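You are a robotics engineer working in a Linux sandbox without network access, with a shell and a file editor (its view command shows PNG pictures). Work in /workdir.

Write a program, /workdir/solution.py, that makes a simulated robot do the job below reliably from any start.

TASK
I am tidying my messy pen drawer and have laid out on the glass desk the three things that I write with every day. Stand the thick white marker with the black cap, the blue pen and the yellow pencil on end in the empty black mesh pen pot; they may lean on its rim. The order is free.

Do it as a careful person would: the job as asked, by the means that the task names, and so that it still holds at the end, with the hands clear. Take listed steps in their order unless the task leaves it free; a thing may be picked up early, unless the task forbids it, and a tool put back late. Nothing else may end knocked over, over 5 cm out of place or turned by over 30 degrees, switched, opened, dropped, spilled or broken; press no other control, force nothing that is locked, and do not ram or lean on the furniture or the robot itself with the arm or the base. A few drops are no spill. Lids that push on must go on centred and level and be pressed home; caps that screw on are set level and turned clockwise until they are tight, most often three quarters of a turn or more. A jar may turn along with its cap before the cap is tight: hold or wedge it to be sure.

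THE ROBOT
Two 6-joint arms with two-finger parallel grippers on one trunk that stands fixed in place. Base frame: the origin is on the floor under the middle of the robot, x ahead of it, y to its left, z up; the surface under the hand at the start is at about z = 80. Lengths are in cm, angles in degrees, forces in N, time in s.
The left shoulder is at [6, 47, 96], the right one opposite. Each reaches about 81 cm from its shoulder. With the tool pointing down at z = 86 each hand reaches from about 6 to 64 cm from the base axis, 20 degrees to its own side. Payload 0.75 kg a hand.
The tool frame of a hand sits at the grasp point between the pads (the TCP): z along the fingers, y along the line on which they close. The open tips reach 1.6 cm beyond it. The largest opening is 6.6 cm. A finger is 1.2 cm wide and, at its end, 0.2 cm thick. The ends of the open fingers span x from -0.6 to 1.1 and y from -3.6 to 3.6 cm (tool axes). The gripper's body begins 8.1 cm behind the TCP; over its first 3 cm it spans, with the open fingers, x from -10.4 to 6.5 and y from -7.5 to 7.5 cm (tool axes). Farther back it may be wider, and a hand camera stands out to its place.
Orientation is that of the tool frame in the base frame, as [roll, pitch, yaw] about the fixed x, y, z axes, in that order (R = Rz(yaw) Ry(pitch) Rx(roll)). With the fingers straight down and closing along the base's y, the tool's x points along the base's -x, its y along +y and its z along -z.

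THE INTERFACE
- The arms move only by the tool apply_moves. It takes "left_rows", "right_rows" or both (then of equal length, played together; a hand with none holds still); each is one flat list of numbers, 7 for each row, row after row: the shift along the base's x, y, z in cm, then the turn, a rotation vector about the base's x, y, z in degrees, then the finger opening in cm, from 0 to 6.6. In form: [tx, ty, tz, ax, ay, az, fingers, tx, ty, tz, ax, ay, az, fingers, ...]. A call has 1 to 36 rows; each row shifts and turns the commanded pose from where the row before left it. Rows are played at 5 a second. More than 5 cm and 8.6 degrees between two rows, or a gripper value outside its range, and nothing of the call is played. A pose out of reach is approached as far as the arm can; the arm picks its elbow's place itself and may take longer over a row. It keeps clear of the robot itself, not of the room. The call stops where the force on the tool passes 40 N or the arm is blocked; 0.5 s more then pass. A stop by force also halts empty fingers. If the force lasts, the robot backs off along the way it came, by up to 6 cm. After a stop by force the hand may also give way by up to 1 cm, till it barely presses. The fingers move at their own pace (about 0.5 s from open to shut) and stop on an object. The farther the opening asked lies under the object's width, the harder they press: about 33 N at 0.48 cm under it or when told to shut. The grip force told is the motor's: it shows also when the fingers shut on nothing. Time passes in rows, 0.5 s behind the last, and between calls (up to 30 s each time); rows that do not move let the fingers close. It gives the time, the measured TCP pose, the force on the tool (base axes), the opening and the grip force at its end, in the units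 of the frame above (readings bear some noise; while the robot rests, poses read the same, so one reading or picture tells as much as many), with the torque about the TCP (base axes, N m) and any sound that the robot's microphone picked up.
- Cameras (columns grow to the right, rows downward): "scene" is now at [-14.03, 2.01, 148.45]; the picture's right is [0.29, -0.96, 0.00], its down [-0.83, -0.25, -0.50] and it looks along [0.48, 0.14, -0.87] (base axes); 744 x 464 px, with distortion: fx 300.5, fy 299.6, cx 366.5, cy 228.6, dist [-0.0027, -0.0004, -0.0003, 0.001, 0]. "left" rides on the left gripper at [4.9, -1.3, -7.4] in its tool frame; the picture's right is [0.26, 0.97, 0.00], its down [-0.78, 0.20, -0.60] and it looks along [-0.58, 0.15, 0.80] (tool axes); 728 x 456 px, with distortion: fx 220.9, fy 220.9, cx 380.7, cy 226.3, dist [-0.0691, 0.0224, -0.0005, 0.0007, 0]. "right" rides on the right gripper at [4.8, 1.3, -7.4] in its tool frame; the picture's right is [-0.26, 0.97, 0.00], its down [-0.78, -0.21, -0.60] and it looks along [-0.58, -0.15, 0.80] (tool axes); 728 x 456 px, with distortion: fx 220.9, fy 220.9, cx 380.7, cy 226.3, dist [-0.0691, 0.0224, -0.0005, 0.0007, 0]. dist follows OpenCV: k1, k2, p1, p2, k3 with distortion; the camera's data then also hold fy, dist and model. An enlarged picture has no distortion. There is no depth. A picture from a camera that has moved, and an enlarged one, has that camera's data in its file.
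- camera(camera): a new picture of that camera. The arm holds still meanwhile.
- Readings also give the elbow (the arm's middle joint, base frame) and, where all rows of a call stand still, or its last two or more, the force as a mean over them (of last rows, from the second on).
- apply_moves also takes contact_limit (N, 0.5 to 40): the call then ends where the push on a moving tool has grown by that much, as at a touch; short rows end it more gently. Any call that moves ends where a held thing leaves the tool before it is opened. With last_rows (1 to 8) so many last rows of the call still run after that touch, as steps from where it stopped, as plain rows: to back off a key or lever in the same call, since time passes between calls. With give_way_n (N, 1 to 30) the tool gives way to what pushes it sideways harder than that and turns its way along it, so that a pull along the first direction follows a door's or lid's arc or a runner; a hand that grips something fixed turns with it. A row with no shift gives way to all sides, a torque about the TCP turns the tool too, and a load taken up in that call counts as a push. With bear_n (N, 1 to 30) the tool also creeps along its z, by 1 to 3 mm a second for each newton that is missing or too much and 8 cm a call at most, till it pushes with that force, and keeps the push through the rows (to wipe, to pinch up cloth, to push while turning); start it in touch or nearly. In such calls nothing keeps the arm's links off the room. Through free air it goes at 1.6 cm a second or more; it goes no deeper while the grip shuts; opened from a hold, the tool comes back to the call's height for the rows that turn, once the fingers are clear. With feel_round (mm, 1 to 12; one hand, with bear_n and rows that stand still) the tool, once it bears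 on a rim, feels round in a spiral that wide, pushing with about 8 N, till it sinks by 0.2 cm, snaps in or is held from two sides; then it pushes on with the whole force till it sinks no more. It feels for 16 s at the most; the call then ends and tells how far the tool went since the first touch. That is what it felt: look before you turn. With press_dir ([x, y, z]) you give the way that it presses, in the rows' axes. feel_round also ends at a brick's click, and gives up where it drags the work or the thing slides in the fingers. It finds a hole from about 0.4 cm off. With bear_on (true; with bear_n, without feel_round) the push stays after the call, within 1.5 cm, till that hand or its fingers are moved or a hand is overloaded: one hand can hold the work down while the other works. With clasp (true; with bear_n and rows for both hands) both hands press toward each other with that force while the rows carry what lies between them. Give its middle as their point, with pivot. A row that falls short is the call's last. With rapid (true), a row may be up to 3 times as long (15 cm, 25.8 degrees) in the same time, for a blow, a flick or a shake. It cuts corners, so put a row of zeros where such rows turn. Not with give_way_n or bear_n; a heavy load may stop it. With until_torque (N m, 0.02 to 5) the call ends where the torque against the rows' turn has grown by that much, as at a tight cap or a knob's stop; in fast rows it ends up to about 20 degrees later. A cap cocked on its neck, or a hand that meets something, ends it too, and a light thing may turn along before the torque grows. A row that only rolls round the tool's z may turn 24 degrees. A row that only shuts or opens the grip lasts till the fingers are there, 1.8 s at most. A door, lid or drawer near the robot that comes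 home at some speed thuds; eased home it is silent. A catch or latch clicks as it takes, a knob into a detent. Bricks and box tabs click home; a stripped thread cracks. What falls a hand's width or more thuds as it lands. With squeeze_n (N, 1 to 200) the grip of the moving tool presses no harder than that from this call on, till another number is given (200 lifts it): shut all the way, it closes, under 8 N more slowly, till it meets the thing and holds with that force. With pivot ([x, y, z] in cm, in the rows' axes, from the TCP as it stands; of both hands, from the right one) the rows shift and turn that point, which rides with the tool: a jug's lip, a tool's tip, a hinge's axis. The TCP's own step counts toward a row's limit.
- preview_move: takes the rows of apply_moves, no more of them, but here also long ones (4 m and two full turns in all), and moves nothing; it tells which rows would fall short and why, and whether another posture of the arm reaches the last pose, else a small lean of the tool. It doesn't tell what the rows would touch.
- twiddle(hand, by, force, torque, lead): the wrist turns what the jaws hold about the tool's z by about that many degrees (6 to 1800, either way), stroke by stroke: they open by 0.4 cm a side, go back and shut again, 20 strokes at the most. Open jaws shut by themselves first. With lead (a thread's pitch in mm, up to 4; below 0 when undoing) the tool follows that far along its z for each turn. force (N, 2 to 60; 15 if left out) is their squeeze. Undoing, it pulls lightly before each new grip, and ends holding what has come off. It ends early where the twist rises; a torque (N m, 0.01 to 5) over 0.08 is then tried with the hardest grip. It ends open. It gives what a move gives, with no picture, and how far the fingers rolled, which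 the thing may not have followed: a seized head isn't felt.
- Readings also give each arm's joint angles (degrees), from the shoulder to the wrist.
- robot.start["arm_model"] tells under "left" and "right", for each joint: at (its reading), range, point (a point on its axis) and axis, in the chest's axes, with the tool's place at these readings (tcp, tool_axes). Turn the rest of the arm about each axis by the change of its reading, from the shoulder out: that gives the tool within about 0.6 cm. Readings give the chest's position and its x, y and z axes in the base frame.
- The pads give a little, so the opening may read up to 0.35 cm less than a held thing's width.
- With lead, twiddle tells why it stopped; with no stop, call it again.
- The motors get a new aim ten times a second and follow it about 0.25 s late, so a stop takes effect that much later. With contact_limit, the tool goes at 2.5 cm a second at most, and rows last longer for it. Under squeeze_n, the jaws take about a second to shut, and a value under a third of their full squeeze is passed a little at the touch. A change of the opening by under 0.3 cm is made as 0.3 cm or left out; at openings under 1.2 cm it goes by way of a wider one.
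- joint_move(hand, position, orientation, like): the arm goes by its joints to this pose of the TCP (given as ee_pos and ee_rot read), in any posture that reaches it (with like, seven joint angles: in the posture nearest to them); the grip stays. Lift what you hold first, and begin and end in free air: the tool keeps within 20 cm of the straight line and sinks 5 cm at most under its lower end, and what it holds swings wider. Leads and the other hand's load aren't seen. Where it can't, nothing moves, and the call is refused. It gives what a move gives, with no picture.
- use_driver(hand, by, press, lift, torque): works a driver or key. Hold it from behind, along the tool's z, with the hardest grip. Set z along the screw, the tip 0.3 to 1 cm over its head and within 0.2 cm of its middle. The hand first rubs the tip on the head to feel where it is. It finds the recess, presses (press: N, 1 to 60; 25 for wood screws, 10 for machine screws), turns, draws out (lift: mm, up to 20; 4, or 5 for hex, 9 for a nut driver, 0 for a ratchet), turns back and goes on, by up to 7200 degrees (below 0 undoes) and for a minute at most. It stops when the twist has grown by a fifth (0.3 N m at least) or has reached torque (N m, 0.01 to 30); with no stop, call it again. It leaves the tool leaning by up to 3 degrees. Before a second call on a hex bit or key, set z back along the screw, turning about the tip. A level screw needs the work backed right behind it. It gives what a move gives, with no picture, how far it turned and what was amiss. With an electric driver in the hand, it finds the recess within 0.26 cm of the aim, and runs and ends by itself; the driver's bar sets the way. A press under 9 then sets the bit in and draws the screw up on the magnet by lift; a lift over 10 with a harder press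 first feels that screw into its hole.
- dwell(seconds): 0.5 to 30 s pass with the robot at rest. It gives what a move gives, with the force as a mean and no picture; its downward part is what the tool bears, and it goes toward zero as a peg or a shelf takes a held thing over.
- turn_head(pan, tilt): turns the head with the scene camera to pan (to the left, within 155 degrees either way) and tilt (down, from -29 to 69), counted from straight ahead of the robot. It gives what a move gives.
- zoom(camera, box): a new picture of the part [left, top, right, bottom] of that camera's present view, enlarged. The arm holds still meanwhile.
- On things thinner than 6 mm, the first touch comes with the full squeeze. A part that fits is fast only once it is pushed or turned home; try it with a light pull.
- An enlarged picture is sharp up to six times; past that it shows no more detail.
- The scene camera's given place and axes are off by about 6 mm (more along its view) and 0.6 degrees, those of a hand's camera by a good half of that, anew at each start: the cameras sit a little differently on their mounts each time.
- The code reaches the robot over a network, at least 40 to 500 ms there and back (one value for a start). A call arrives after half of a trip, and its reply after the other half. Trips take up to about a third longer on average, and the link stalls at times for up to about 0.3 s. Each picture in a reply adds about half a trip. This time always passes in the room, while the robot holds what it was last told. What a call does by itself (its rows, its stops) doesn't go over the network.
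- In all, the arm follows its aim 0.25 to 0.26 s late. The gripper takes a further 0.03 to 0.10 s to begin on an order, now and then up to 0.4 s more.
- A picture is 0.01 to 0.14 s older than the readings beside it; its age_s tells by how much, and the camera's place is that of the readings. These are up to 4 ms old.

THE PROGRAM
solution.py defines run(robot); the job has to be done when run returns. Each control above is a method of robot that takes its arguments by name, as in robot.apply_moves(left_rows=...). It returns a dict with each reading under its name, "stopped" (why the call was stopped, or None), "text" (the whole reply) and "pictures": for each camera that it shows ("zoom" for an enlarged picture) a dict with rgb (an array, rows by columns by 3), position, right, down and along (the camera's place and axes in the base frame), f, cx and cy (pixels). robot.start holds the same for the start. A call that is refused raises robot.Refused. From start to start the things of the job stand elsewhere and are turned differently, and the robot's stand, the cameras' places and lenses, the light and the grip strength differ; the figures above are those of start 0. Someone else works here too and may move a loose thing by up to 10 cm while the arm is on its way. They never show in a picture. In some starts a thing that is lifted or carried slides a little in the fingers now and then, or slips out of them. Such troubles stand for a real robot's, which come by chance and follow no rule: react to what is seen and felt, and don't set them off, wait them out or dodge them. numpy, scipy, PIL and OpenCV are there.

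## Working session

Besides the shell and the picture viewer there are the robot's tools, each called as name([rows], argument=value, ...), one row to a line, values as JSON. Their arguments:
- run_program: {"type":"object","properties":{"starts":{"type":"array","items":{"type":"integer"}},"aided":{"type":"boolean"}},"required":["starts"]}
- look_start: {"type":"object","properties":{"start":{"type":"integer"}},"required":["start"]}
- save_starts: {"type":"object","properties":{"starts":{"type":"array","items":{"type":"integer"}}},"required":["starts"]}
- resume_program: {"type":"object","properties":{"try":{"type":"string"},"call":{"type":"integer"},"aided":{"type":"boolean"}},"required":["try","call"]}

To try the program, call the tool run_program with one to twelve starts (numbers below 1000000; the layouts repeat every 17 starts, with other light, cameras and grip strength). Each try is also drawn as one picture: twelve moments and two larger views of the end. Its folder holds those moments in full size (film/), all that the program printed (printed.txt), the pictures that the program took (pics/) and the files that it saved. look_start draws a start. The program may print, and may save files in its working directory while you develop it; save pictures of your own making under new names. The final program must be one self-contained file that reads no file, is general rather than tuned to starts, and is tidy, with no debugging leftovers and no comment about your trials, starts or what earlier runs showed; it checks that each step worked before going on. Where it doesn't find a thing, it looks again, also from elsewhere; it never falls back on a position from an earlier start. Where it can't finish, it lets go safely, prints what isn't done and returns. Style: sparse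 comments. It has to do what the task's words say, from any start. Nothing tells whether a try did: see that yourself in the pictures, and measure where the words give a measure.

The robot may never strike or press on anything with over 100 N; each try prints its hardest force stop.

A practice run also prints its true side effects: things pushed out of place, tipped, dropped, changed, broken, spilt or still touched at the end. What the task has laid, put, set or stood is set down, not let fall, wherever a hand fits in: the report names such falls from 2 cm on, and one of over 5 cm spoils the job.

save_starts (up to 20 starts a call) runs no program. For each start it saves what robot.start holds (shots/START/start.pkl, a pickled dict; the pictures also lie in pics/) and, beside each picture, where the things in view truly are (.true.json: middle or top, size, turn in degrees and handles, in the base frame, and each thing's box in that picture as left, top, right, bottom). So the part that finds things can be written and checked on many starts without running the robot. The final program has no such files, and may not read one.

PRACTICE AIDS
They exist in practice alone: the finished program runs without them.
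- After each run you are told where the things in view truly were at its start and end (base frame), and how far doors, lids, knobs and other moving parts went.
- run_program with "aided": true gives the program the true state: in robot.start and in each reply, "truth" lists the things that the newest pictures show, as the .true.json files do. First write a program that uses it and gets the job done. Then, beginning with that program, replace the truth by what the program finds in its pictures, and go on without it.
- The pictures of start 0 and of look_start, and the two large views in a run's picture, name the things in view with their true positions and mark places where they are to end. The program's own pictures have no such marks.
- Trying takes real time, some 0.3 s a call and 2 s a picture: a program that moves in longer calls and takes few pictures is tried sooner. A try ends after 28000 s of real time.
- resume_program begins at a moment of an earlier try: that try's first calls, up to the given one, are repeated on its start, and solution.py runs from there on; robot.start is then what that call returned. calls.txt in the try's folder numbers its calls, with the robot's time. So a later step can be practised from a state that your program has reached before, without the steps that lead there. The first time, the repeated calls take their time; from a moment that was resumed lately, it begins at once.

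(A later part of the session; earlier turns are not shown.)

```bash
cd /workdir && cat build.sh && wc -l src/*.py && cat src/a_head.py src/b_vision.py
```

```text
#!/bin/bash
cd /workdir; cat src/a_head.py src/b_vision.py src/c_plan.py src/d_arm.py src/e_job.py > final.py
if [ "$1" = dev ]; then cat final.py src/z_dev.py > solution.py; else cp final.py solution.py; fi
python3 -m py_compile solution.py; date
   92 src/a_head.py
  124 src/aided.py
  269 src/b_vision.py
  205 src/c_plan.py
  116 src/d_arm.py
  381 src/e_job.py
   88 src/kin.py
   70 src/z_dev.py
 1345 total
"""Stand the marker, the blue pen and the pencil in the mesh pen pot.

Lengths are in cm and angles in degrees, in the base frame unless said otherwise.
"""
import copy
import itertools
from collections import namedtuple

import cv2
import numpy as np
from scipy.spatial.transform import Rotation

UP = np.array([0.0, 0.0, 1.0])
DESK_Z = 80.0
DESK_MIDDLE = np.array([42.0, -3.0, DESK_Z])
POT_RADIUS, POT_INNER, POT_HEIGHT, POT_FLOOR = 4.0, 3.7, 9.8, 0.4
UPPER_ARM, FOREARM, HAND_LENGTH = 30.6, 30.0, 20.0
FINGER_REACH, FINGER_HALF_WIDTH, WIDE_OPEN = 1.6, 0.55, 6.6

# zones: (colour, from, to) along the pen; grips: distance of the grip from either end.
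Pen = namedtuple("Pen", "name length radius zones grips")
PENS = (
    Pen("marker", 13.5, 0.87, (("black", 0, 0.8), ("white", 0.8, 8.7), ("black", 8.7, 13.5)), (1.9, 1.9)),
    Pen("blue pen", 14.2, 0.48, (("blue", 1.0, 9.2), ("black", 9.2, 12.6)), (2.3, 3.0)),
    Pen("pencil", 17.2, 0.38, (("pink", 0, 1.05), ("yellow", 2.3, 15.5)), (3.2, 3.2)),
)


def norm(v):
    return np.linalg.norm(v, axis=-1)


def unit(v):
    return v / np.maximum(norm(v), 1e-9)[..., None]


def dot(a, b):
    return (a * b).sum(-1)


def ramp(x, zero, one):
    return np.clip((x - zero) / (one - zero), 0, 1)


def heading(degrees):
    a = np.radians(degrees)
    return np.stack([np.cos(a), np.sin(a), 0 * a], -1)


def bearing(v):
    return np.degrees(np.arctan2(v[..., 1], v[..., 0]))


def turn(axis, degrees):
    return Rotation.from_rotvec(axis * degrees, degrees=True).as_matrix()


def turn_onto(a, b):
    """The smallest rotation that takes direction a to direction b."""
    axis = np.cross(a, b)
    return turn(unit(axis), np.degrees(np.arctan2(norm(axis), a @ b)))


def angle_between(r1, r2):
    return np.degrees(np.arccos(np.clip(((r1 * r2).sum((-1, -2)) - 1) / 2, -1, 1)))


def spread(reach, step):
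    n = int(round(reach / step))
    return np.arange(-n, n + 1) * step


def grid(*axes):
    return np.stack(np.meshgrid(*axes, indexing="ij"), -1).reshape(-1, len(axes))


def segment_distance(points, ends):
    along = ends[1] - ends[0]
    t = np.clip((points - ends[0]) @ along / (along @ along), 0, 1)
    return norm(points - ends[0] - t[..., None] * along)


def finger_points(opening, side):
    """Points on the outline of one finger, in the tool frame."""
    points = []
    for back in range(8):
        flare = 0.37 * min(back, 6)
        for x in np.linspace(-1, 1, 2 + back // 2) * (FINGER_HALF_WIDTH + flare):
            points += [[x, side * (opening / 2 + y), FINGER_REACH - back] for y in (0, 0.2 + flare)]
    return np.array(points)


# ---------------------------------------------------------------- seeing

NEUTRAL = 0.3
ACROSS = np.array([-1.0, -0.6, 0.0, 0.6, 1.0], np.float32)


class View:
    """A picture as a pinhole camera with planes of log brightness, blueness, redness and visibility."""

    def __init__(self, picture, blur=0.7):
        rgb = picture["rgb"].astype(np.float32)
        seen = np.ones(rgb.shape[:2], np.float32)
        self.position = np.array(picture["position"], float)
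        self.axes = np.array([picture["right"], picture["down"], picture["along"]], float)
        self.lens = np.array([[picture["f"], 0, picture["cx"]],
                              [0, picture.get("fy", picture["f"]), picture["cy"]], [0, 0, 1.0]])
        if "dist" in picture:
            rgb, seen = (cv2.undistort(a, self.lens, np.array(picture["dist"], float)) for a in (rgb, seen))
        red, green, blue = np.moveaxis(np.log(cv2.GaussianBlur(rgb, (0, 0), blur) + 8), -1, 0)
        self.planes = np.dstack([(red + green + blue) / 3, blue - (red + green) / 2, red - green, seen])

    def hide(self, points):
        """Marks what lies behind the convex hull of the points as not seen."""
        points = points[(points - self.position) @ self.axes[2] > 0.5]
        mask = np.ones(self.planes.shape[:2], np.uint8)
        cv2.fillConvexPoly(mask, cv2.convexHull(self.pixels(points).astype(np.int32)), 0)
        self.planes[..., 3] *= mask

    def moved(self, rotation, shift=0.0):
        view = copy.copy(self)
        view.axes, view.position = self.axes @ rotation.T, self.position + shift
        return view

    def pixels(self, points):
        h = (points - self.position).astype(np.float32) @ (self.lens @ self.axes).T.astype(np.float32)
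        return h[..., :2] / np.maximum(h[..., 2:], 0.01)

    def sample(self, points):
        pixels = self.pixels(points).reshape(-1, 2)
        padded = np.resize(pixels, (len(pixels) // 1024 + 1, 1024, 2))
        values = cv2.remap(self.planes, np.clip(padded, -9, 9999), None, cv2.INTER_LINEAR)
        return values.reshape(-1, 4)[:len(pixels)].reshape(*points.shape[:-1], 4)


def colour_match(samples, colour):
    light, blue, red = samples[..., 0], samples[..., 1], samples[..., 2]
    if colour == "yellow":
        return ramp(blue, -0.45, -1.0) * ramp(red + 0.15 * blue, 0.28, 0.14) * ramp(light, 3.6, 4.0)
    if colour == "blue":
        return ramp(blue, 0.15, 0.5) * ramp(light, 5.35, 5.05) * ramp(light, 3.0, 3.4)
    if colour == "pink":
        return ramp(red + 0.5 * blue, 0.08, 0.25)
    if colour == "white":
        return ramp(light, 4.45, 5.0) * ramp(abs(blue + 0.08), 0.5, 0.3)
    return ramp(light, 4.55, 4.05) * ramp(abs(blue), 0.55, 0.35)


def bar_evidence(across, colour):
    """How well five samples across a bar (flank, three on it, flank) show it in that colour."""
    inside = [colour_match(s, colour) for s in across[1:4]]
    match = sum(inside) / 3
    if colour in ("yellow", "blue"):
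        match = (match + np.maximum.reduce(inside)) / 2
    edges = sum(ramp(norm(across[a][..., :3] - across[b][..., :3]), 0.04, 0.4) for a, b in ((0, 1), (4, 3)))
    seen = across[1][..., 3] * across[3][..., 3]
    return NEUTRAL + seen * (match * (0.15 + 0.425 * edges) - NEUTRAL)


def flank_offset(view, pen, point):
    return 1.2 * pen.radius + 1.6 * norm(point - view.position) / view.lens[0, 0]


def pen_score(view, pen, ends):
    """From 0 to 1, how well the view shows the pen between each pair of ends (n, 2, 3)."""
    if len(ends) > 2000:
        return np.concatenate([pen_score(view, pen, part) for part in np.array_split(ends, len(ends) // 2000 + 1)])
    start, along = ends[:, 0], (ends[:, 1] - ends[:, 0]) / pen.length
    side = unit(np.cross(along, start - view.position))
    facing = unit(np.cross(along, side))
    offsets = ACROSS * pen.radius
    offsets[[0, 4]] = ACROSS[[0, 4]] * flank_offset(view, pen, ends.mean((0, 1)))
    surface = (start + offsets[:, None, None] * side
               + pen.radius * np.sqrt(1 - ACROSS ** 2)[:, None, None] * facing)[:, :, None]
    body, borders, total = [], [], 0.0
    for colour, first, last in pen.zones:
        stations = np.linspace(first + 0.25, last - 0.25, 2 + int((last - first) / 0.8))
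        weight = (last - first) * (0.6 if colour == "black" else 1.0)
        body.append(weight * bar_evidence(view.sample(surface + stations[:, None] * along[:, None]), colour).mean(-1))
        stations = np.array([first + 0.2, last - 0.2, first - 0.2, last + 0.2])
        samples = view.sample(surface[1:4] + stations[:, None] * along[:, None])
        match, seen = colour_match(samples, colour).mean(0), samples[..., 3].min(0)
        step = np.maximum(match[:, :2] - match[:, 2:], 0)
        borders.append((NEUTRAL + seen[:, :2] * seen[:, 2:] * (step - NEUTRAL)).mean(-1))
        total += weight
    return 0.8 * sum(body) / total + 0.2 * np.mean(borders, 0)


def improve(score, ends, moves, reach, step):
    """Tries every mix of the given moves (each a shift of the two ends) and keeps the best."""
    trials = ends + np.tensordot(grid(*[spread(reach, step)] * len(moves)), np.array(moves), 1)
    scores = score(trials)
    return trials[scores.argmax()], scores.max()


def each_end(direction):
    return [[direction, 0 * direction], [0 * direction, direction]]


def distinct(candidates, apart, count):
    kept = []
    for ends in candidates:
        if all(norm(ends - other).max() > apart for other in kept):
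            kept.append(ends)
            if len(kept) == count:
                break
    return kept


def sweep_desk(view, pen, centre, reach):
    """Rough places of a pen lying within reach of centre, the likeliest first."""
    pitch, found = 0.25, []
    line = spread(reach + pen.length / 2, pitch)
    middle = np.array([centre[0], centre[1], DESK_Z + pen.radius])
    inner = np.flatnonzero(abs(line) <= reach)
    for yaw in range(0, 180, 4):
        along, side = heading(yaw), heading(yaw + 90)
        plane = middle + line[inner, None, None] * side + line[None, :, None] * along
        offsets = ACROSS * pen.radius
        offsets[[0, 4]] = ACROSS[[0, 4]] * flank_offset(view, pen, middle)
        offsets /= np.sqrt(1 - min(0.8, (side @ unit(middle - view.position)) ** 2))
        across = [view.sample(plane + offset * side) for offset in offsets]
        sums = {colour: np.pad(bar_evidence(across, colour).cumsum(1), ((0, 0), (1, 1)), "edge")
                for colour in {zone[0] for zone in pen.zones}}
        for way in (1, -1):
            score = 0
            for colour, first, last in pen.zones:
                a, b = (np.clip(inner + int(round(way * (s - pen.length / 2) / pitch)), 0, len(line)) for s in (first, last))
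                score = score + abs(sums[colour][:, b] - sums[colour][:, a]) * (0.6 if colour == "black" else 1.0)
            row, column = np.unravel_index(score.argmax(), score.shape)
            found.append((score.max(), plane[row, inner[column]] + np.outer([-way, way], along) * pen.length / 2))
    return [ends for _, ends in sorted(found, key=lambda f: -f[0])]


def fit_lying(view, pen, ends, reach, give):
    """Fits a pen on the desk within reach of the given ends. Its length may seem off by twice give."""
    def score(trials):
        stretch = abs(norm(trials[:, 1] - trials[:, 0]) - pen.length)
        return pen_score(view, pen, trials) - 0.1 * (stretch / (2 * give)) ** 4

    along = unit(ends[1] - ends[0])
    ends = ends.mean(0) + np.outer([-0.5, 0.5], along) * pen.length
    sideways = spread(reach, 0.2)
    trials = ends + np.tensordot(grid(sideways, sideways, spread(reach + 0.5, 0.7)),
                                 each_end(np.cross(UP, along)) + [[along, along]], 1)
    ends = trials[score(trials).argmax()]
    for step in (0.15, 0.06):
        along = unit(ends[1] - ends[0])
        ends, _ = improve(score, ends, each_end(along), 12 * step, 1.2 * step)
        ends, best = improve(score, ends, each_end(np.cross(UP, along)), 3 * step, step)
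    return ends, best


def find_lying(view, pen, centre, reach, give):
    """Places where the pen may lie on the desk, as (ends, score), the likeliest first."""
    rough = distinct(sweep_desk(view, pen, centre, reach), 1.5, 10)
    return sorted((fit_lying(view, pen, ends, 0.6, give) for ends in rough), key=lambda fit: -fit[1])


def polish(score, ends, length):
    """Refines a pen's place in space, keeping its length."""
    def keep_length(trials):
        along = unit(trials[..., 1, :] - trials[..., 0, :])[..., None, :]
        return trials.mean(-2, keepdims=True) + along * [[-length / 2], [length / 2]]

    for step in (0.2, 0.08):
        along = unit(ends[1] - ends[0])
        side = unit(np.cross(along, [1.0, 0.0, 0.1]))
        ends, _ = improve(score, ends, [[along, along]], 12 * step, step)
        ends, best = improve(lambda t: score(keep_length(t)), ends,
                             each_end(side) + each_end(np.cross(along, side)), 2 * step, step)
        ends = keep_length(ends)
    return ends, best


def fit_held(views, pen, expected, top, reach):
    """Finds the held pen in two views. Its end number top is the one near the fingers."""
    def score(trials):
        stray = np.maximum(norm(trials[:, top] - expected[top]) - 1.5, 0)
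        return sum(pen_score(view, pen, trials) for view in views) / len(views) - 0.02 * stray

    along = unit(expected[1] - expected[0])
    options = []
    for view, other in (views, views[::-1]):
        # Shifts along the other view's line of sight show in this view alone.
        sight = expected.mean(0) - other.position
        side = unit(sight - along * (sight @ along))
        moves = np.array(each_end(side))[[top, 1 - top]]
        shifts = np.tensordot(grid(spread(min(reach, 2.6), 0.2), spread(reach, 0.2)), moves, 1)
        scores = np.max([pen_score(view, pen, expected + shifts + slide * along) for slide in spread(2.4, 0.8)], 0)
        options.append(distinct(shifts[np.argsort(-scores)[:400]], 0.9, 3))
    fits = [polish(score, expected + a + b, pen.length) for a, b in itertools.product(*options)]
    return max(fits, key=lambda fit: fit[1])


def fit_standing(views, pen, pot, tops=(0, 1)):
    """The likeliest place of the pen standing in the pot with one of the given ends up, and its score."""
    def score(trials):
        sunk = abs(trials[..., 2].min(1) - (DESK_Z + POT_FLOOR + 0.3 * pen.radius))
        return sum(pen_score(view, pen, trials) for view in views) / len(views) - 0.05 * np.maximum(sunk - 0.5, 0)

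    disc = grid(spread(POT_INNER, 0.5), spread(POT_INNER, 0.5), [0.0])
    disc = disc[norm(disc) < POT_INNER - pen.radius + 0.5]
    feet = pot + np.repeat(disc, len(disc), 0) + (POT_FLOOR + 0.3 * pen.radius) * UP
    rims = pot + np.tile(disc, (len(disc), 1)) + POT_HEIGHT * UP
    upright = np.stack([feet, feet + unit(rims - feet) * pen.length], 1)
    trials = np.concatenate([upright if top else upright[:, ::-1] for top in tops])
    rough = distinct(trials[np.argsort(-score(trials))[:300]], 1.2, 4)
    return max((polish(score, ends, pen.length) for ends in rough), key=lambda fit: fit[1])


def pot_score(view, feet):
    """From 0 to 1, how well the view shows the dark rim and base of a pot standing at each foot (n, 3)."""
    if len(feet) > 4000:
        return np.concatenate([pot_score(view, part) for part in np.array_split(feet, len(feet) // 4000 + 1)])
    around = heading(np.arange(0, 360, 10))

    def ring(radius, height):
        samples = view.sample(feet[:, None] + radius * around + height * UP)
        return np.where(samples[..., 3] > 0.9, samples[..., 0], np.nan)

    def darker(a, b):
        return np.nan_to_num(ramp(b - a, 0.0, 0.5))

    inner, rim, outer = (ring(POT_RADIUS + d, POT_HEIGHT - 0.2) for d in (-0.75, -0.2, 0.35))
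    base, beside = ring(POT_RADIUS - 0.3, 0.3), ring(POT_RADIUS + 0.45, 0.3)
    dark = np.nan_to_num(ramp(rim, 4.9, 4.4))
    rim_score = (dark * (0.4 * darker(rim, inner) + 0.6 * darker(rim, outer))).mean(1)
    base_score = (darker(base, beside) * np.nan_to_num(ramp(base, 4.9, 4.4))).mean(1)
    return 0.6 * rim_score + 0.4 * base_score


def find_pot(view, centre, reach):
    foot = np.array([centre[0], centre[1], DESK_Z])
    for span, step in ((reach, 0.25), (0.3, 0.06)):
        feet = foot + grid(spread(span, step), spread(span, step), [0.0])
        scores = pot_score(view, feet)
        foot = feet[scores.argmax()]
    return foot, scores.max()


def align_on_pot(view, pot):
    """Turns and shifts a hand's view, whose pose is only roughly known, till it shows the pot where it stands."""
    rim = pot + POT_HEIGHT * UP
    for span, step, depths, rolls in ((4.6, 0.2, spread(1.5, 1.5), spread(4, 4)),
                                      (0.3, 0.1, spread(1.2, 0.4), spread(4, 1))):
        ray = unit(rim - view.position)
        side = unit(np.cross(ray, UP))
        shifts = grid(spread(span, step), spread(span, step), depths) @ [side, np.cross(ray, side), ray]
        fits = []
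        for roll in rolls:
            rolled = view.moved(turn(ray, roll))
            scores = pot_score(rolled, pot + shifts)
            fits.append((scores.max(), rolled, shifts[scores.argmax()]))
        score, view, shift = max(fits, key=lambda fit: fit[0])
        seen = rim + shift - view.position
        view = view.moved(turn_onto(seen, ray), ray * (norm(rim - view.position) - norm(seen)))
    return view, score
```

```bash
cd /workdir && cat src/c_plan.py src/d_arm.py
```

```text
# ---------------------------------------------------------------- planning

# top: the end to be gripped; side: +1 with the hand's camera under the leaning tool, -1 with it on top.
Grasp = namedtuple("Grasp", "top side tilt roll skew")
Lane = namedtuple("Lane", "foot up")

BODY_POINTS = np.array(
    [[x, y, z] for x in (-2, 1, 3.6) for y in np.linspace(-7.5, 7.5, 7) for z in (-6.8, -10)]
    + [[6.5, y, z] for y in (-2.2, 2.2) for z in (-7, -9)]
    + [[x, y, z] for x, z in ((-10.4, -9.4), (-8.4, -10), (-6.2, -11), (-10, -12.5)) for y in (-2.2, 0, 2.2)]
    + [[x, y, z] for x in (-3, 3) for y in (-3, 3) for z in (-13, -17, -21)])


def hand_points(opening):
    return np.vstack([BODY_POINTS, finger_points(opening, 1), finger_points(opening, -1)])


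def posed(points, position, rotation):
    return points @ np.swapaxes(rotation, -1, -2) + position[..., None, :]


def leaning_tool(azimuth, tilt, side=1):
    """The tool pointing down, tipped by tilt toward the azimuth."""
    out = heading(azimuth)
    z = np.sin(np.radians(tilt)) * out - np.cos(np.radians(tilt)) * UP
    y = side * np.cross(UP, out)
    return np.column_stack([np.cross(y, z), y, z])


def posture(shoulder, position, rotation):
    """Waist, rise of the upper arm, rise of the forearm, forearm roll, wrist bend and wrist roll."""
    y, z = rotation[..., 1], rotation[..., 2]
    wrist = position - HAND_LENGTH * z - shoulder
    span = np.clip(norm(wrist), 1, UPPER_ARM + FOREARM)
    out = heading(bearing(wrist))
    rise = (np.arctan2(wrist[..., 2], dot(wrist, out))
            + np.arccos(np.clip((UPPER_ARM ** 2 + span ** 2 - FOREARM ** 2) / (2 * UPPER_ARM * span), -1, 1)))
    forearm = unit(wrist - UPPER_ARM * (np.cos(rise)[..., None] * out + np.sin(rise)[..., None] * UP))
    left, hinge = np.cross(UP, out), unit(np.cross(forearm, z))
    return np.degrees(np.stack([
        np.radians(bearing(wrist)), rise, np.arctan2(forearm[..., 2], dot(forearm, out)),
        np.arctan2(dot(left, z), dot(np.cross(left, forearm), z)), np.arccos(np.clip(dot(forearm, z), -1, 1)),
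        np.arctan2(dot(np.cross(hinge, y), z), dot(hinge, y))], -1))


def tool_pose(shoulder, joints):
    out = heading(joints[0])
    left = np.cross(UP, out)
    upper, forearm = turn(left, -joints[1]) @ out, turn(left, -joints[2]) @ out
    hinge = turn(forearm, joints[3]) @ left
    z = turn(hinge, joints[4]) @ forearm
    y = turn(z, joints[5]) @ hinge
    return shoulder + UPPER_ARM * upper + FOREARM * forearm + HAND_LENGTH * z, np.column_stack([np.cross(y, z), y, z])


def strain(shoulder, position, rotation):
    """A cost that grows toward the limits of the joints and is infinite beyond them."""
    _, rise, forearm, twist, bend, roll = np.moveaxis(posture(shoulder, position, rotation), -1, 0)
    elbow = rise - forearm
    spare = np.min([135 - rise, rise - 13, elbow - 20, 142 - elbow, 135 - abs(twist),
                    bend - 16, 120 - bend, 168 - abs(roll)], 0)
    cost = abs(twist) / 90 + abs(roll) / 300 + 1.5 * ramp(elbow, 60, 20) + 3 * ramp(spare, 14, 0)
    return np.where(spare > 0, cost, np.inf)


def within_reach(shoulder, position, rotation):
    """The position, drawn toward the shoulder's axis as far as the arm needs."""
    wrist = position - HAND_LENGTH * rotation[:, 2] - shoulder
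    excess = norm(wrist[:2]) - np.sqrt(max((UPPER_ARM + FOREARM - 1.2) ** 2 - wrist[2] ** 2, 0))
    return position - max(excess, 0) * heading(bearing(wrist))


def clearance(points, pot, pens):
    """The gap between each set of points and the pot or the given pens."""
    gap = np.hypot(np.maximum(norm(points[..., :2] - pot[:2]) - POT_RADIUS, 0),
                   np.maximum(points[..., 2] - DESK_Z - POT_HEIGHT, 0))
    for pen, ends in pens.items():
        gap = np.minimum(gap, segment_distance(points, ends) - pen.radius)
    return gap.min(-1)


def pick_opening(pen, grasp):
    return 2 * pen.radius + (2.8 if abs(grasp.roll) < 10 else 2.2)


def release_opening(pen):
    return 2 * pen.radius + 1.4


def grasp_pose(pen, ends, grasp):
    """The tool's pose with the fingertips on the desk on either side of the pen."""
    top, foot = ends[grasp.top], ends[1 - grasp.top]
    grip = top + (foot - top) * pen.grips[grasp.top] / pen.length
    azimuth = bearing(foot - top) + grasp.skew
    rotation = turn(heading(azimuth), grasp.roll) @ leaning_tool(azimuth, grasp.tilt, grasp.side)
    height = tip_depth(rotation, 2 * pen.radius)
    return grip + rotation[:, 2] * (height - pen.radius) / rotation[2, 2], rotation


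def tip_depth(rotation, opening):
    """How far the lowest fingertip lies under the tool's origin."""
    return abs(rotation[2]) @ [FINGER_HALF_WIDTH, opening / 2 + 0.1, FINGER_REACH]


def ends_in_hand(pen, grasp):
    """Where a grasp should leave the pen's two ends, in the tool frame."""
    ends = np.array([[0, 0, DESK_Z + pen.radius], [pen.length, 0, DESK_Z + pen.radius]])
    position, rotation = grasp_pose(pen, ends, grasp._replace(roll=0, skew=0))
    return (ends - position) @ rotation


def free_lanes(pen, pot, standing):
    """For each way of leaning, the roomiest line into the pot, as (lane, cost)."""
    disc = grid(spread(POT_INNER, 0.3), spread(POT_INNER, 0.3), [0.0])
    feet = pot + disc[norm(disc) < POT_INNER - pen.radius] + POT_FLOOR * UP
    lanes = []
    for lean, azimuth in itertools.product((6, 13, 20), range(0, 360, 30)):
        up = turn(heading(azimuth + 90), lean) @ UP
        starts = feet + pen.radius * np.sin(np.radians(lean)) * UP
        line = starts[:, None] + np.arange(0, 20, 0.5)[:, None] * up
        inside = line[:, line[0, :, 2] < DESK_Z + POT_HEIGHT + 0.3]
        gap = POT_INNER - norm(inside[..., :2] - pot[:2]).max(1)
        for other, ends in standing.items():
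            gap = np.minimum(gap, segment_distance(line, ends).min(1) - other.radius)
        room = gap.max() - pen.radius
        lanes.append((Lane(starts[gap.argmax()], up), 6 * max(1.3 - room, 0) + (1.2 if lean < 10 else 0)))
    return lanes


def lane_pose(lane, held, top, rotation, height):
    """The tool's pose, turned least from rotation, that holds the pen in the lane with its foot at a height."""
    rotation = turn_onto(rotation @ unit(held[top] - held[1 - top]), lane.up) @ rotation
    foot = lane.foot + lane.up * (height - lane.foot[2]) / lane.up[2]
    return foot - rotation @ held[1 - top], rotation


def entry_height(standing):
    return max([DESK_Z + POT_HEIGHT + 1] + [ends[:, 2].max() for ends in standing.values()]) + 2


def plan_insertion(shoulder, pen, held, top, pot, standing, lanes, eye, near=None):
    """The best (cost, lane, tool rotation) for standing the held pen in the pot, in sight of the eye."""
    points = hand_points(release_opening(pen))
    best = (np.inf, None, None)
    for lane, lane_cost in lanes:
        _, first = lane_pose(lane, held, top, np.eye(3) if near is None else near, lane.foot[2])
        rotations = Rotation.from_rotvec(np.outer(np.arange(0, 360, 15), lane.up), degrees=True).as_matrix() @ first
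        positions = lane.foot - rotations @ held[1 - top]
        raised = positions + lane.up * (entry_height(standing) - lane.foot[2]) / lane.up[2]
        costs = lane_cost + np.maximum(strain(shoulder, positions, rotations), strain(shoulder, raised, rotations))
        if near is not None:
            costs = costs + angle_between(rotations, near) / 15
        for i in np.flatnonzero(costs < best[0]):
            hand = posed(points, positions[i], rotations[i])
            gap = clearance(np.vstack([hand, hand + 2 * lane.up]), pot, standing)
            sight = segment_distance(hand[:len(BODY_POINTS)], np.array([lane.foot + 8 * lane.up, eye])).min()
            cost = costs[i] + 2 * max(2 - gap, 0) + 10 * max(0.7 - gap, 0) + 0.6 * max(4 - sight, 0)
            if gap > 0.15 and hand[:, 2].min() > DESK_Z + 4 and cost < best[0]:
                best = (cost, lane, rotations[i])
    return best


def plan_grasp(arms, pen, ends, pot, standing, lying, eye, tried):
    """The best (arm, grasp) for taking the pen from the desk to the pot, or None."""
    lanes = free_lanes(pen, pot, standing)
    others = {other: place for other, place in {**lying, **standing}.items() if other != pen}
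    best, best_cost = None, np.inf
    for arm, top, side, tilt in itertools.product(arms, (0, 1), (-1, 1), (28, 34, 20, 10, 0)):
        options = []
        for roll, skew in itertools.product((0, 8, -8, 16, -16, 24, -24), (0, 9, -9, 18, -18)):
            grasp = Grasp(top, side, tilt, roll, skew)
            position, rotation = grasp_pose(pen, ends, grasp)
            cost = (abs(roll) / 7 + (roll / 16) ** 2 + abs(skew) / 6 + abs(tilt - 28) / 12 + 3 * (side > 0)
                    + (pen.grips[top] - min(pen.grips)) + 1.5 * tried.count((arm, top))
                    + strain(arm.shoulder, position + np.outer([0, 4], UP), rotation).max())
            if cost < best_cost:
                hand = posed(hand_points(pick_opening(pen, grasp)), position, rotation)
                gap = clearance(np.vstack([hand + rise * UP for rise in (0, 3, 6)]), pot, others)
                lowest = hand[:len(BODY_POINTS), 2].min() - DESK_Z
                trunk = norm(hand[:, :2] - arm.shoulder[:2]).min()
                if gap > 0.5 and lowest > 2 and trunk > 13:
                    options.append((cost + 2.5 * max(3 - gap, 0) + max(5 - lowest, 0) + ramp(trunk, 18, 13), grasp))
        if options and min(options)[0] < best_cost:
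            cost, grasp = min(options)
            cost += plan_insertion(arm.shoulder, pen, ends_in_hand(pen, grasp), top, pot, standing, lanes, eye)[0]
            if cost < best_cost:
                best, best_cost = (arm, grasp), cost
    return best


def plan_watch(shoulder, pot, eye, busy):
    """A pose from which a hand's camera sees the pot from the side, clear of the busy points."""
    options = []
    for offset, tilt, distance in itertools.product(range(55, 130, 10), (50, 42), (18, 21)):
        azimuth = bearing(eye - pot) - np.sign(shoulder[1]) * offset
        rotation = leaning_tool(azimuth + 180, tilt)
        position = pot + distance * heading(azimuth) + 23 * UP
        gap = norm(posed(hand_points(WIDE_OPEN), position, rotation)[:, None] - busy).min()
        sight = np.array([position - 8 * rotation[:, 2], pot + 14 * UP + 5 * heading(azimuth)])
        cost = (strain(shoulder, position, rotation) + abs(offset - 90) / 15 + (distance - 18) / 3 + (50 - tilt) / 8
                + 2 * max(9 - gap, 0) + max(4 - segment_distance(busy, sight).min(), 0))
        options.append((cost, position, rotation))
    return min(options, key=lambda option: option[0])[1:]


# ---------------------------------------------------------------- moving

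class Trouble(Exception):
    """A step did not work; the job looks again and starts that pen anew."""


class Arm:
    def __init__(self, robot, name):
        self.robot, self.name = robot, name
        self.shoulder = np.add(robot.start["arm_model"][name]["point"][1], robot.start["chest position"])
        self.opening = WIDE_OPEN
        self.pen = None
        self.held = None  # the ends of the held pen, in the tool frame
        self.read(robot.start)

    def read(self, reply):
        self.position = np.array(reply[self.name + "_ee_pos"], float)
        self.rotation = Rotation.from_euler("xyz", reply[self.name + "_ee_rot"], degrees=True).as_matrix()
        self.width = reply[self.name + "_grip_width"]

    def outline(self):
        """Points on the hand and on what it holds, in the tool frame."""
        points = hand_points(max(self.width, self.opening))
        return points if self.pen is None else np.vstack([points, np.linspace(*self.held, 12)])

    def points(self):
        return posed(self.outline(), self.position, self.rotation)

    def held_ends(self):
        return posed(self.held, self.position, self.rotation)

    def play(self, steps, rest=1):
        """Plays steps (shift and turn), then rows at rest, and checks that nothing stopped or slipped out."""
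        rows = [[*map(float, step), float(self.opening)] for step in list(steps) + [np.zeros(6)] * rest]
        for first in range(0, len(rows), 36):
            reply = self.robot.apply_moves(**{self.name + "_rows": sum(rows[first:first + 36], [])})
            self.read(reply)
            if self.pen is not None and self.width < 0.8 * self.pen.radius:
                pen, self.pen = self.pen, None
                raise Trouble(f"the {pen.name} left the fingers")
            if reply["stopped"]:
                raise Trouble(f"the {self.name} arm {reply['stopped']}")

    def follow(self, path, speed=2.5, rest=2):
        """Goes along a finely sampled path of poses, at up to speed per row."""
        steps, (position, rotation) = [], path[0]
        for here, ahead in zip(path[1:], path[2:] + [None]):
            if ahead is None or norm(ahead[0] - position) > speed or angle_between(ahead[1], rotation) > 7.5:
                steps.append(np.r_[here[0] - position, Rotation.from_matrix(here[1] @ rotation.T).as_rotvec(degrees=True)])
                position, rotation = here
        self.play(steps, rest)

    def glide(self, position, rotation=None, speed=2.5):
        """Moves straight."""
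        rotation = self.rotation if rotation is None else rotation
        self.follow(straight((self.position, self.rotation), (position, rotation)), speed)

    def settle(self, position, rotation, tolerance=0.2, rounds=3):
        """Makes up for what the soft joints fall short, but never upward: that would only slacken them."""
        for _ in range(rounds):
            error = position - self.position
            error[2] = min(error[2], 0) if error[2] < 0.8 else error[2]
            if norm(error) < tolerance and angle_between(rotation, self.rotation) < 1.2:
                break
            self.glide(self.position + error, rotation)

    def raised(self, pose, height):
        position, rotation = pose
        return within_reach(self.shoulder, position + max(height - position[2], 0) * UP, rotation), rotation

    def travel(self, position, rotation, pot, pens):
        """Goes up, across by its joints, and down, on the lowest way that clears everything."""
        start, goal, outline = (self.position, self.rotation), (position, rotation), self.outline()
        ways = []
        for height in (93, 96, 99, 102, 105, 108, 112):
            first, last = self.raised(start, height), self.raised(goal, height)
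            joints = np.linspace(posture(self.shoulder, *first), posture(self.shoulder, *last), 160)
            across = [tool_pose(self.shoulder, q) for q in joints]
            swept = np.array([posed(outline, *pose) for pose in across[::4]])
            spare = min(clearance(swept, pot, pens).min() - 2.5, swept[..., 2].min() - DESK_Z - POT_HEIGHT - 0.5, 0)
            ways.append((spare - 0.02 * height, straight(start, across[0]) + across + straight(across[-1], goal)))
        self.follow(max(ways, key=lambda way: way[0])[1])

    def touch_down(self, direction, limit, target=None):
        """Steps along the direction till the tool stalls; tells whether it did so within the limit."""
        origin = self.position if target is None else target - direction * ((target - self.position) @ direction)
        gone = [0.0]
        while gone[-1] < limit and len(gone) < limit / 0.3 + 6:
            aside = origin + gone[-1] * direction - self.position
            self.play([np.r_[0.3 * direction + 0.5 * aside, 0, 0, 0]])
            gone.append((self.position - origin) @ direction)
            if len(gone) > 2 and gone[-1] - gone[-3] < 0.2 and gone[-1] - gone[-2] < 0.1:
                return True
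        return False

    def set_fingers(self, opening):
        self.opening = opening
        self.play([], 4)

    def look(self, box=None):
        """The view of this hand's camera, with the fingers masked."""
        reply = self.robot.camera(camera=self.name) if box is None else self.robot.zoom(camera=self.name, box=box)
        self.read(reply)
        view = View(reply["pictures"][self.name if box is None else "zoom"], blur=0.9)
        for side in (1, -1):
            view.hide(posed(finger_points(self.width, side), self.position, self.rotation))
        return view


def straight(start, goal):
    twist = Rotation.from_matrix(goal[1] @ start[1].T).as_rotvec()
    count = 2 + int(norm(goal[0] - start[0]) / 0.25 + np.degrees(norm(twist)))
    return [(start[0] + t * (goal[0] - start[0]), Rotation.from_rotvec(t * twist).as_matrix() @ start[1])
            for t in np.linspace(0, 1, count)]
```

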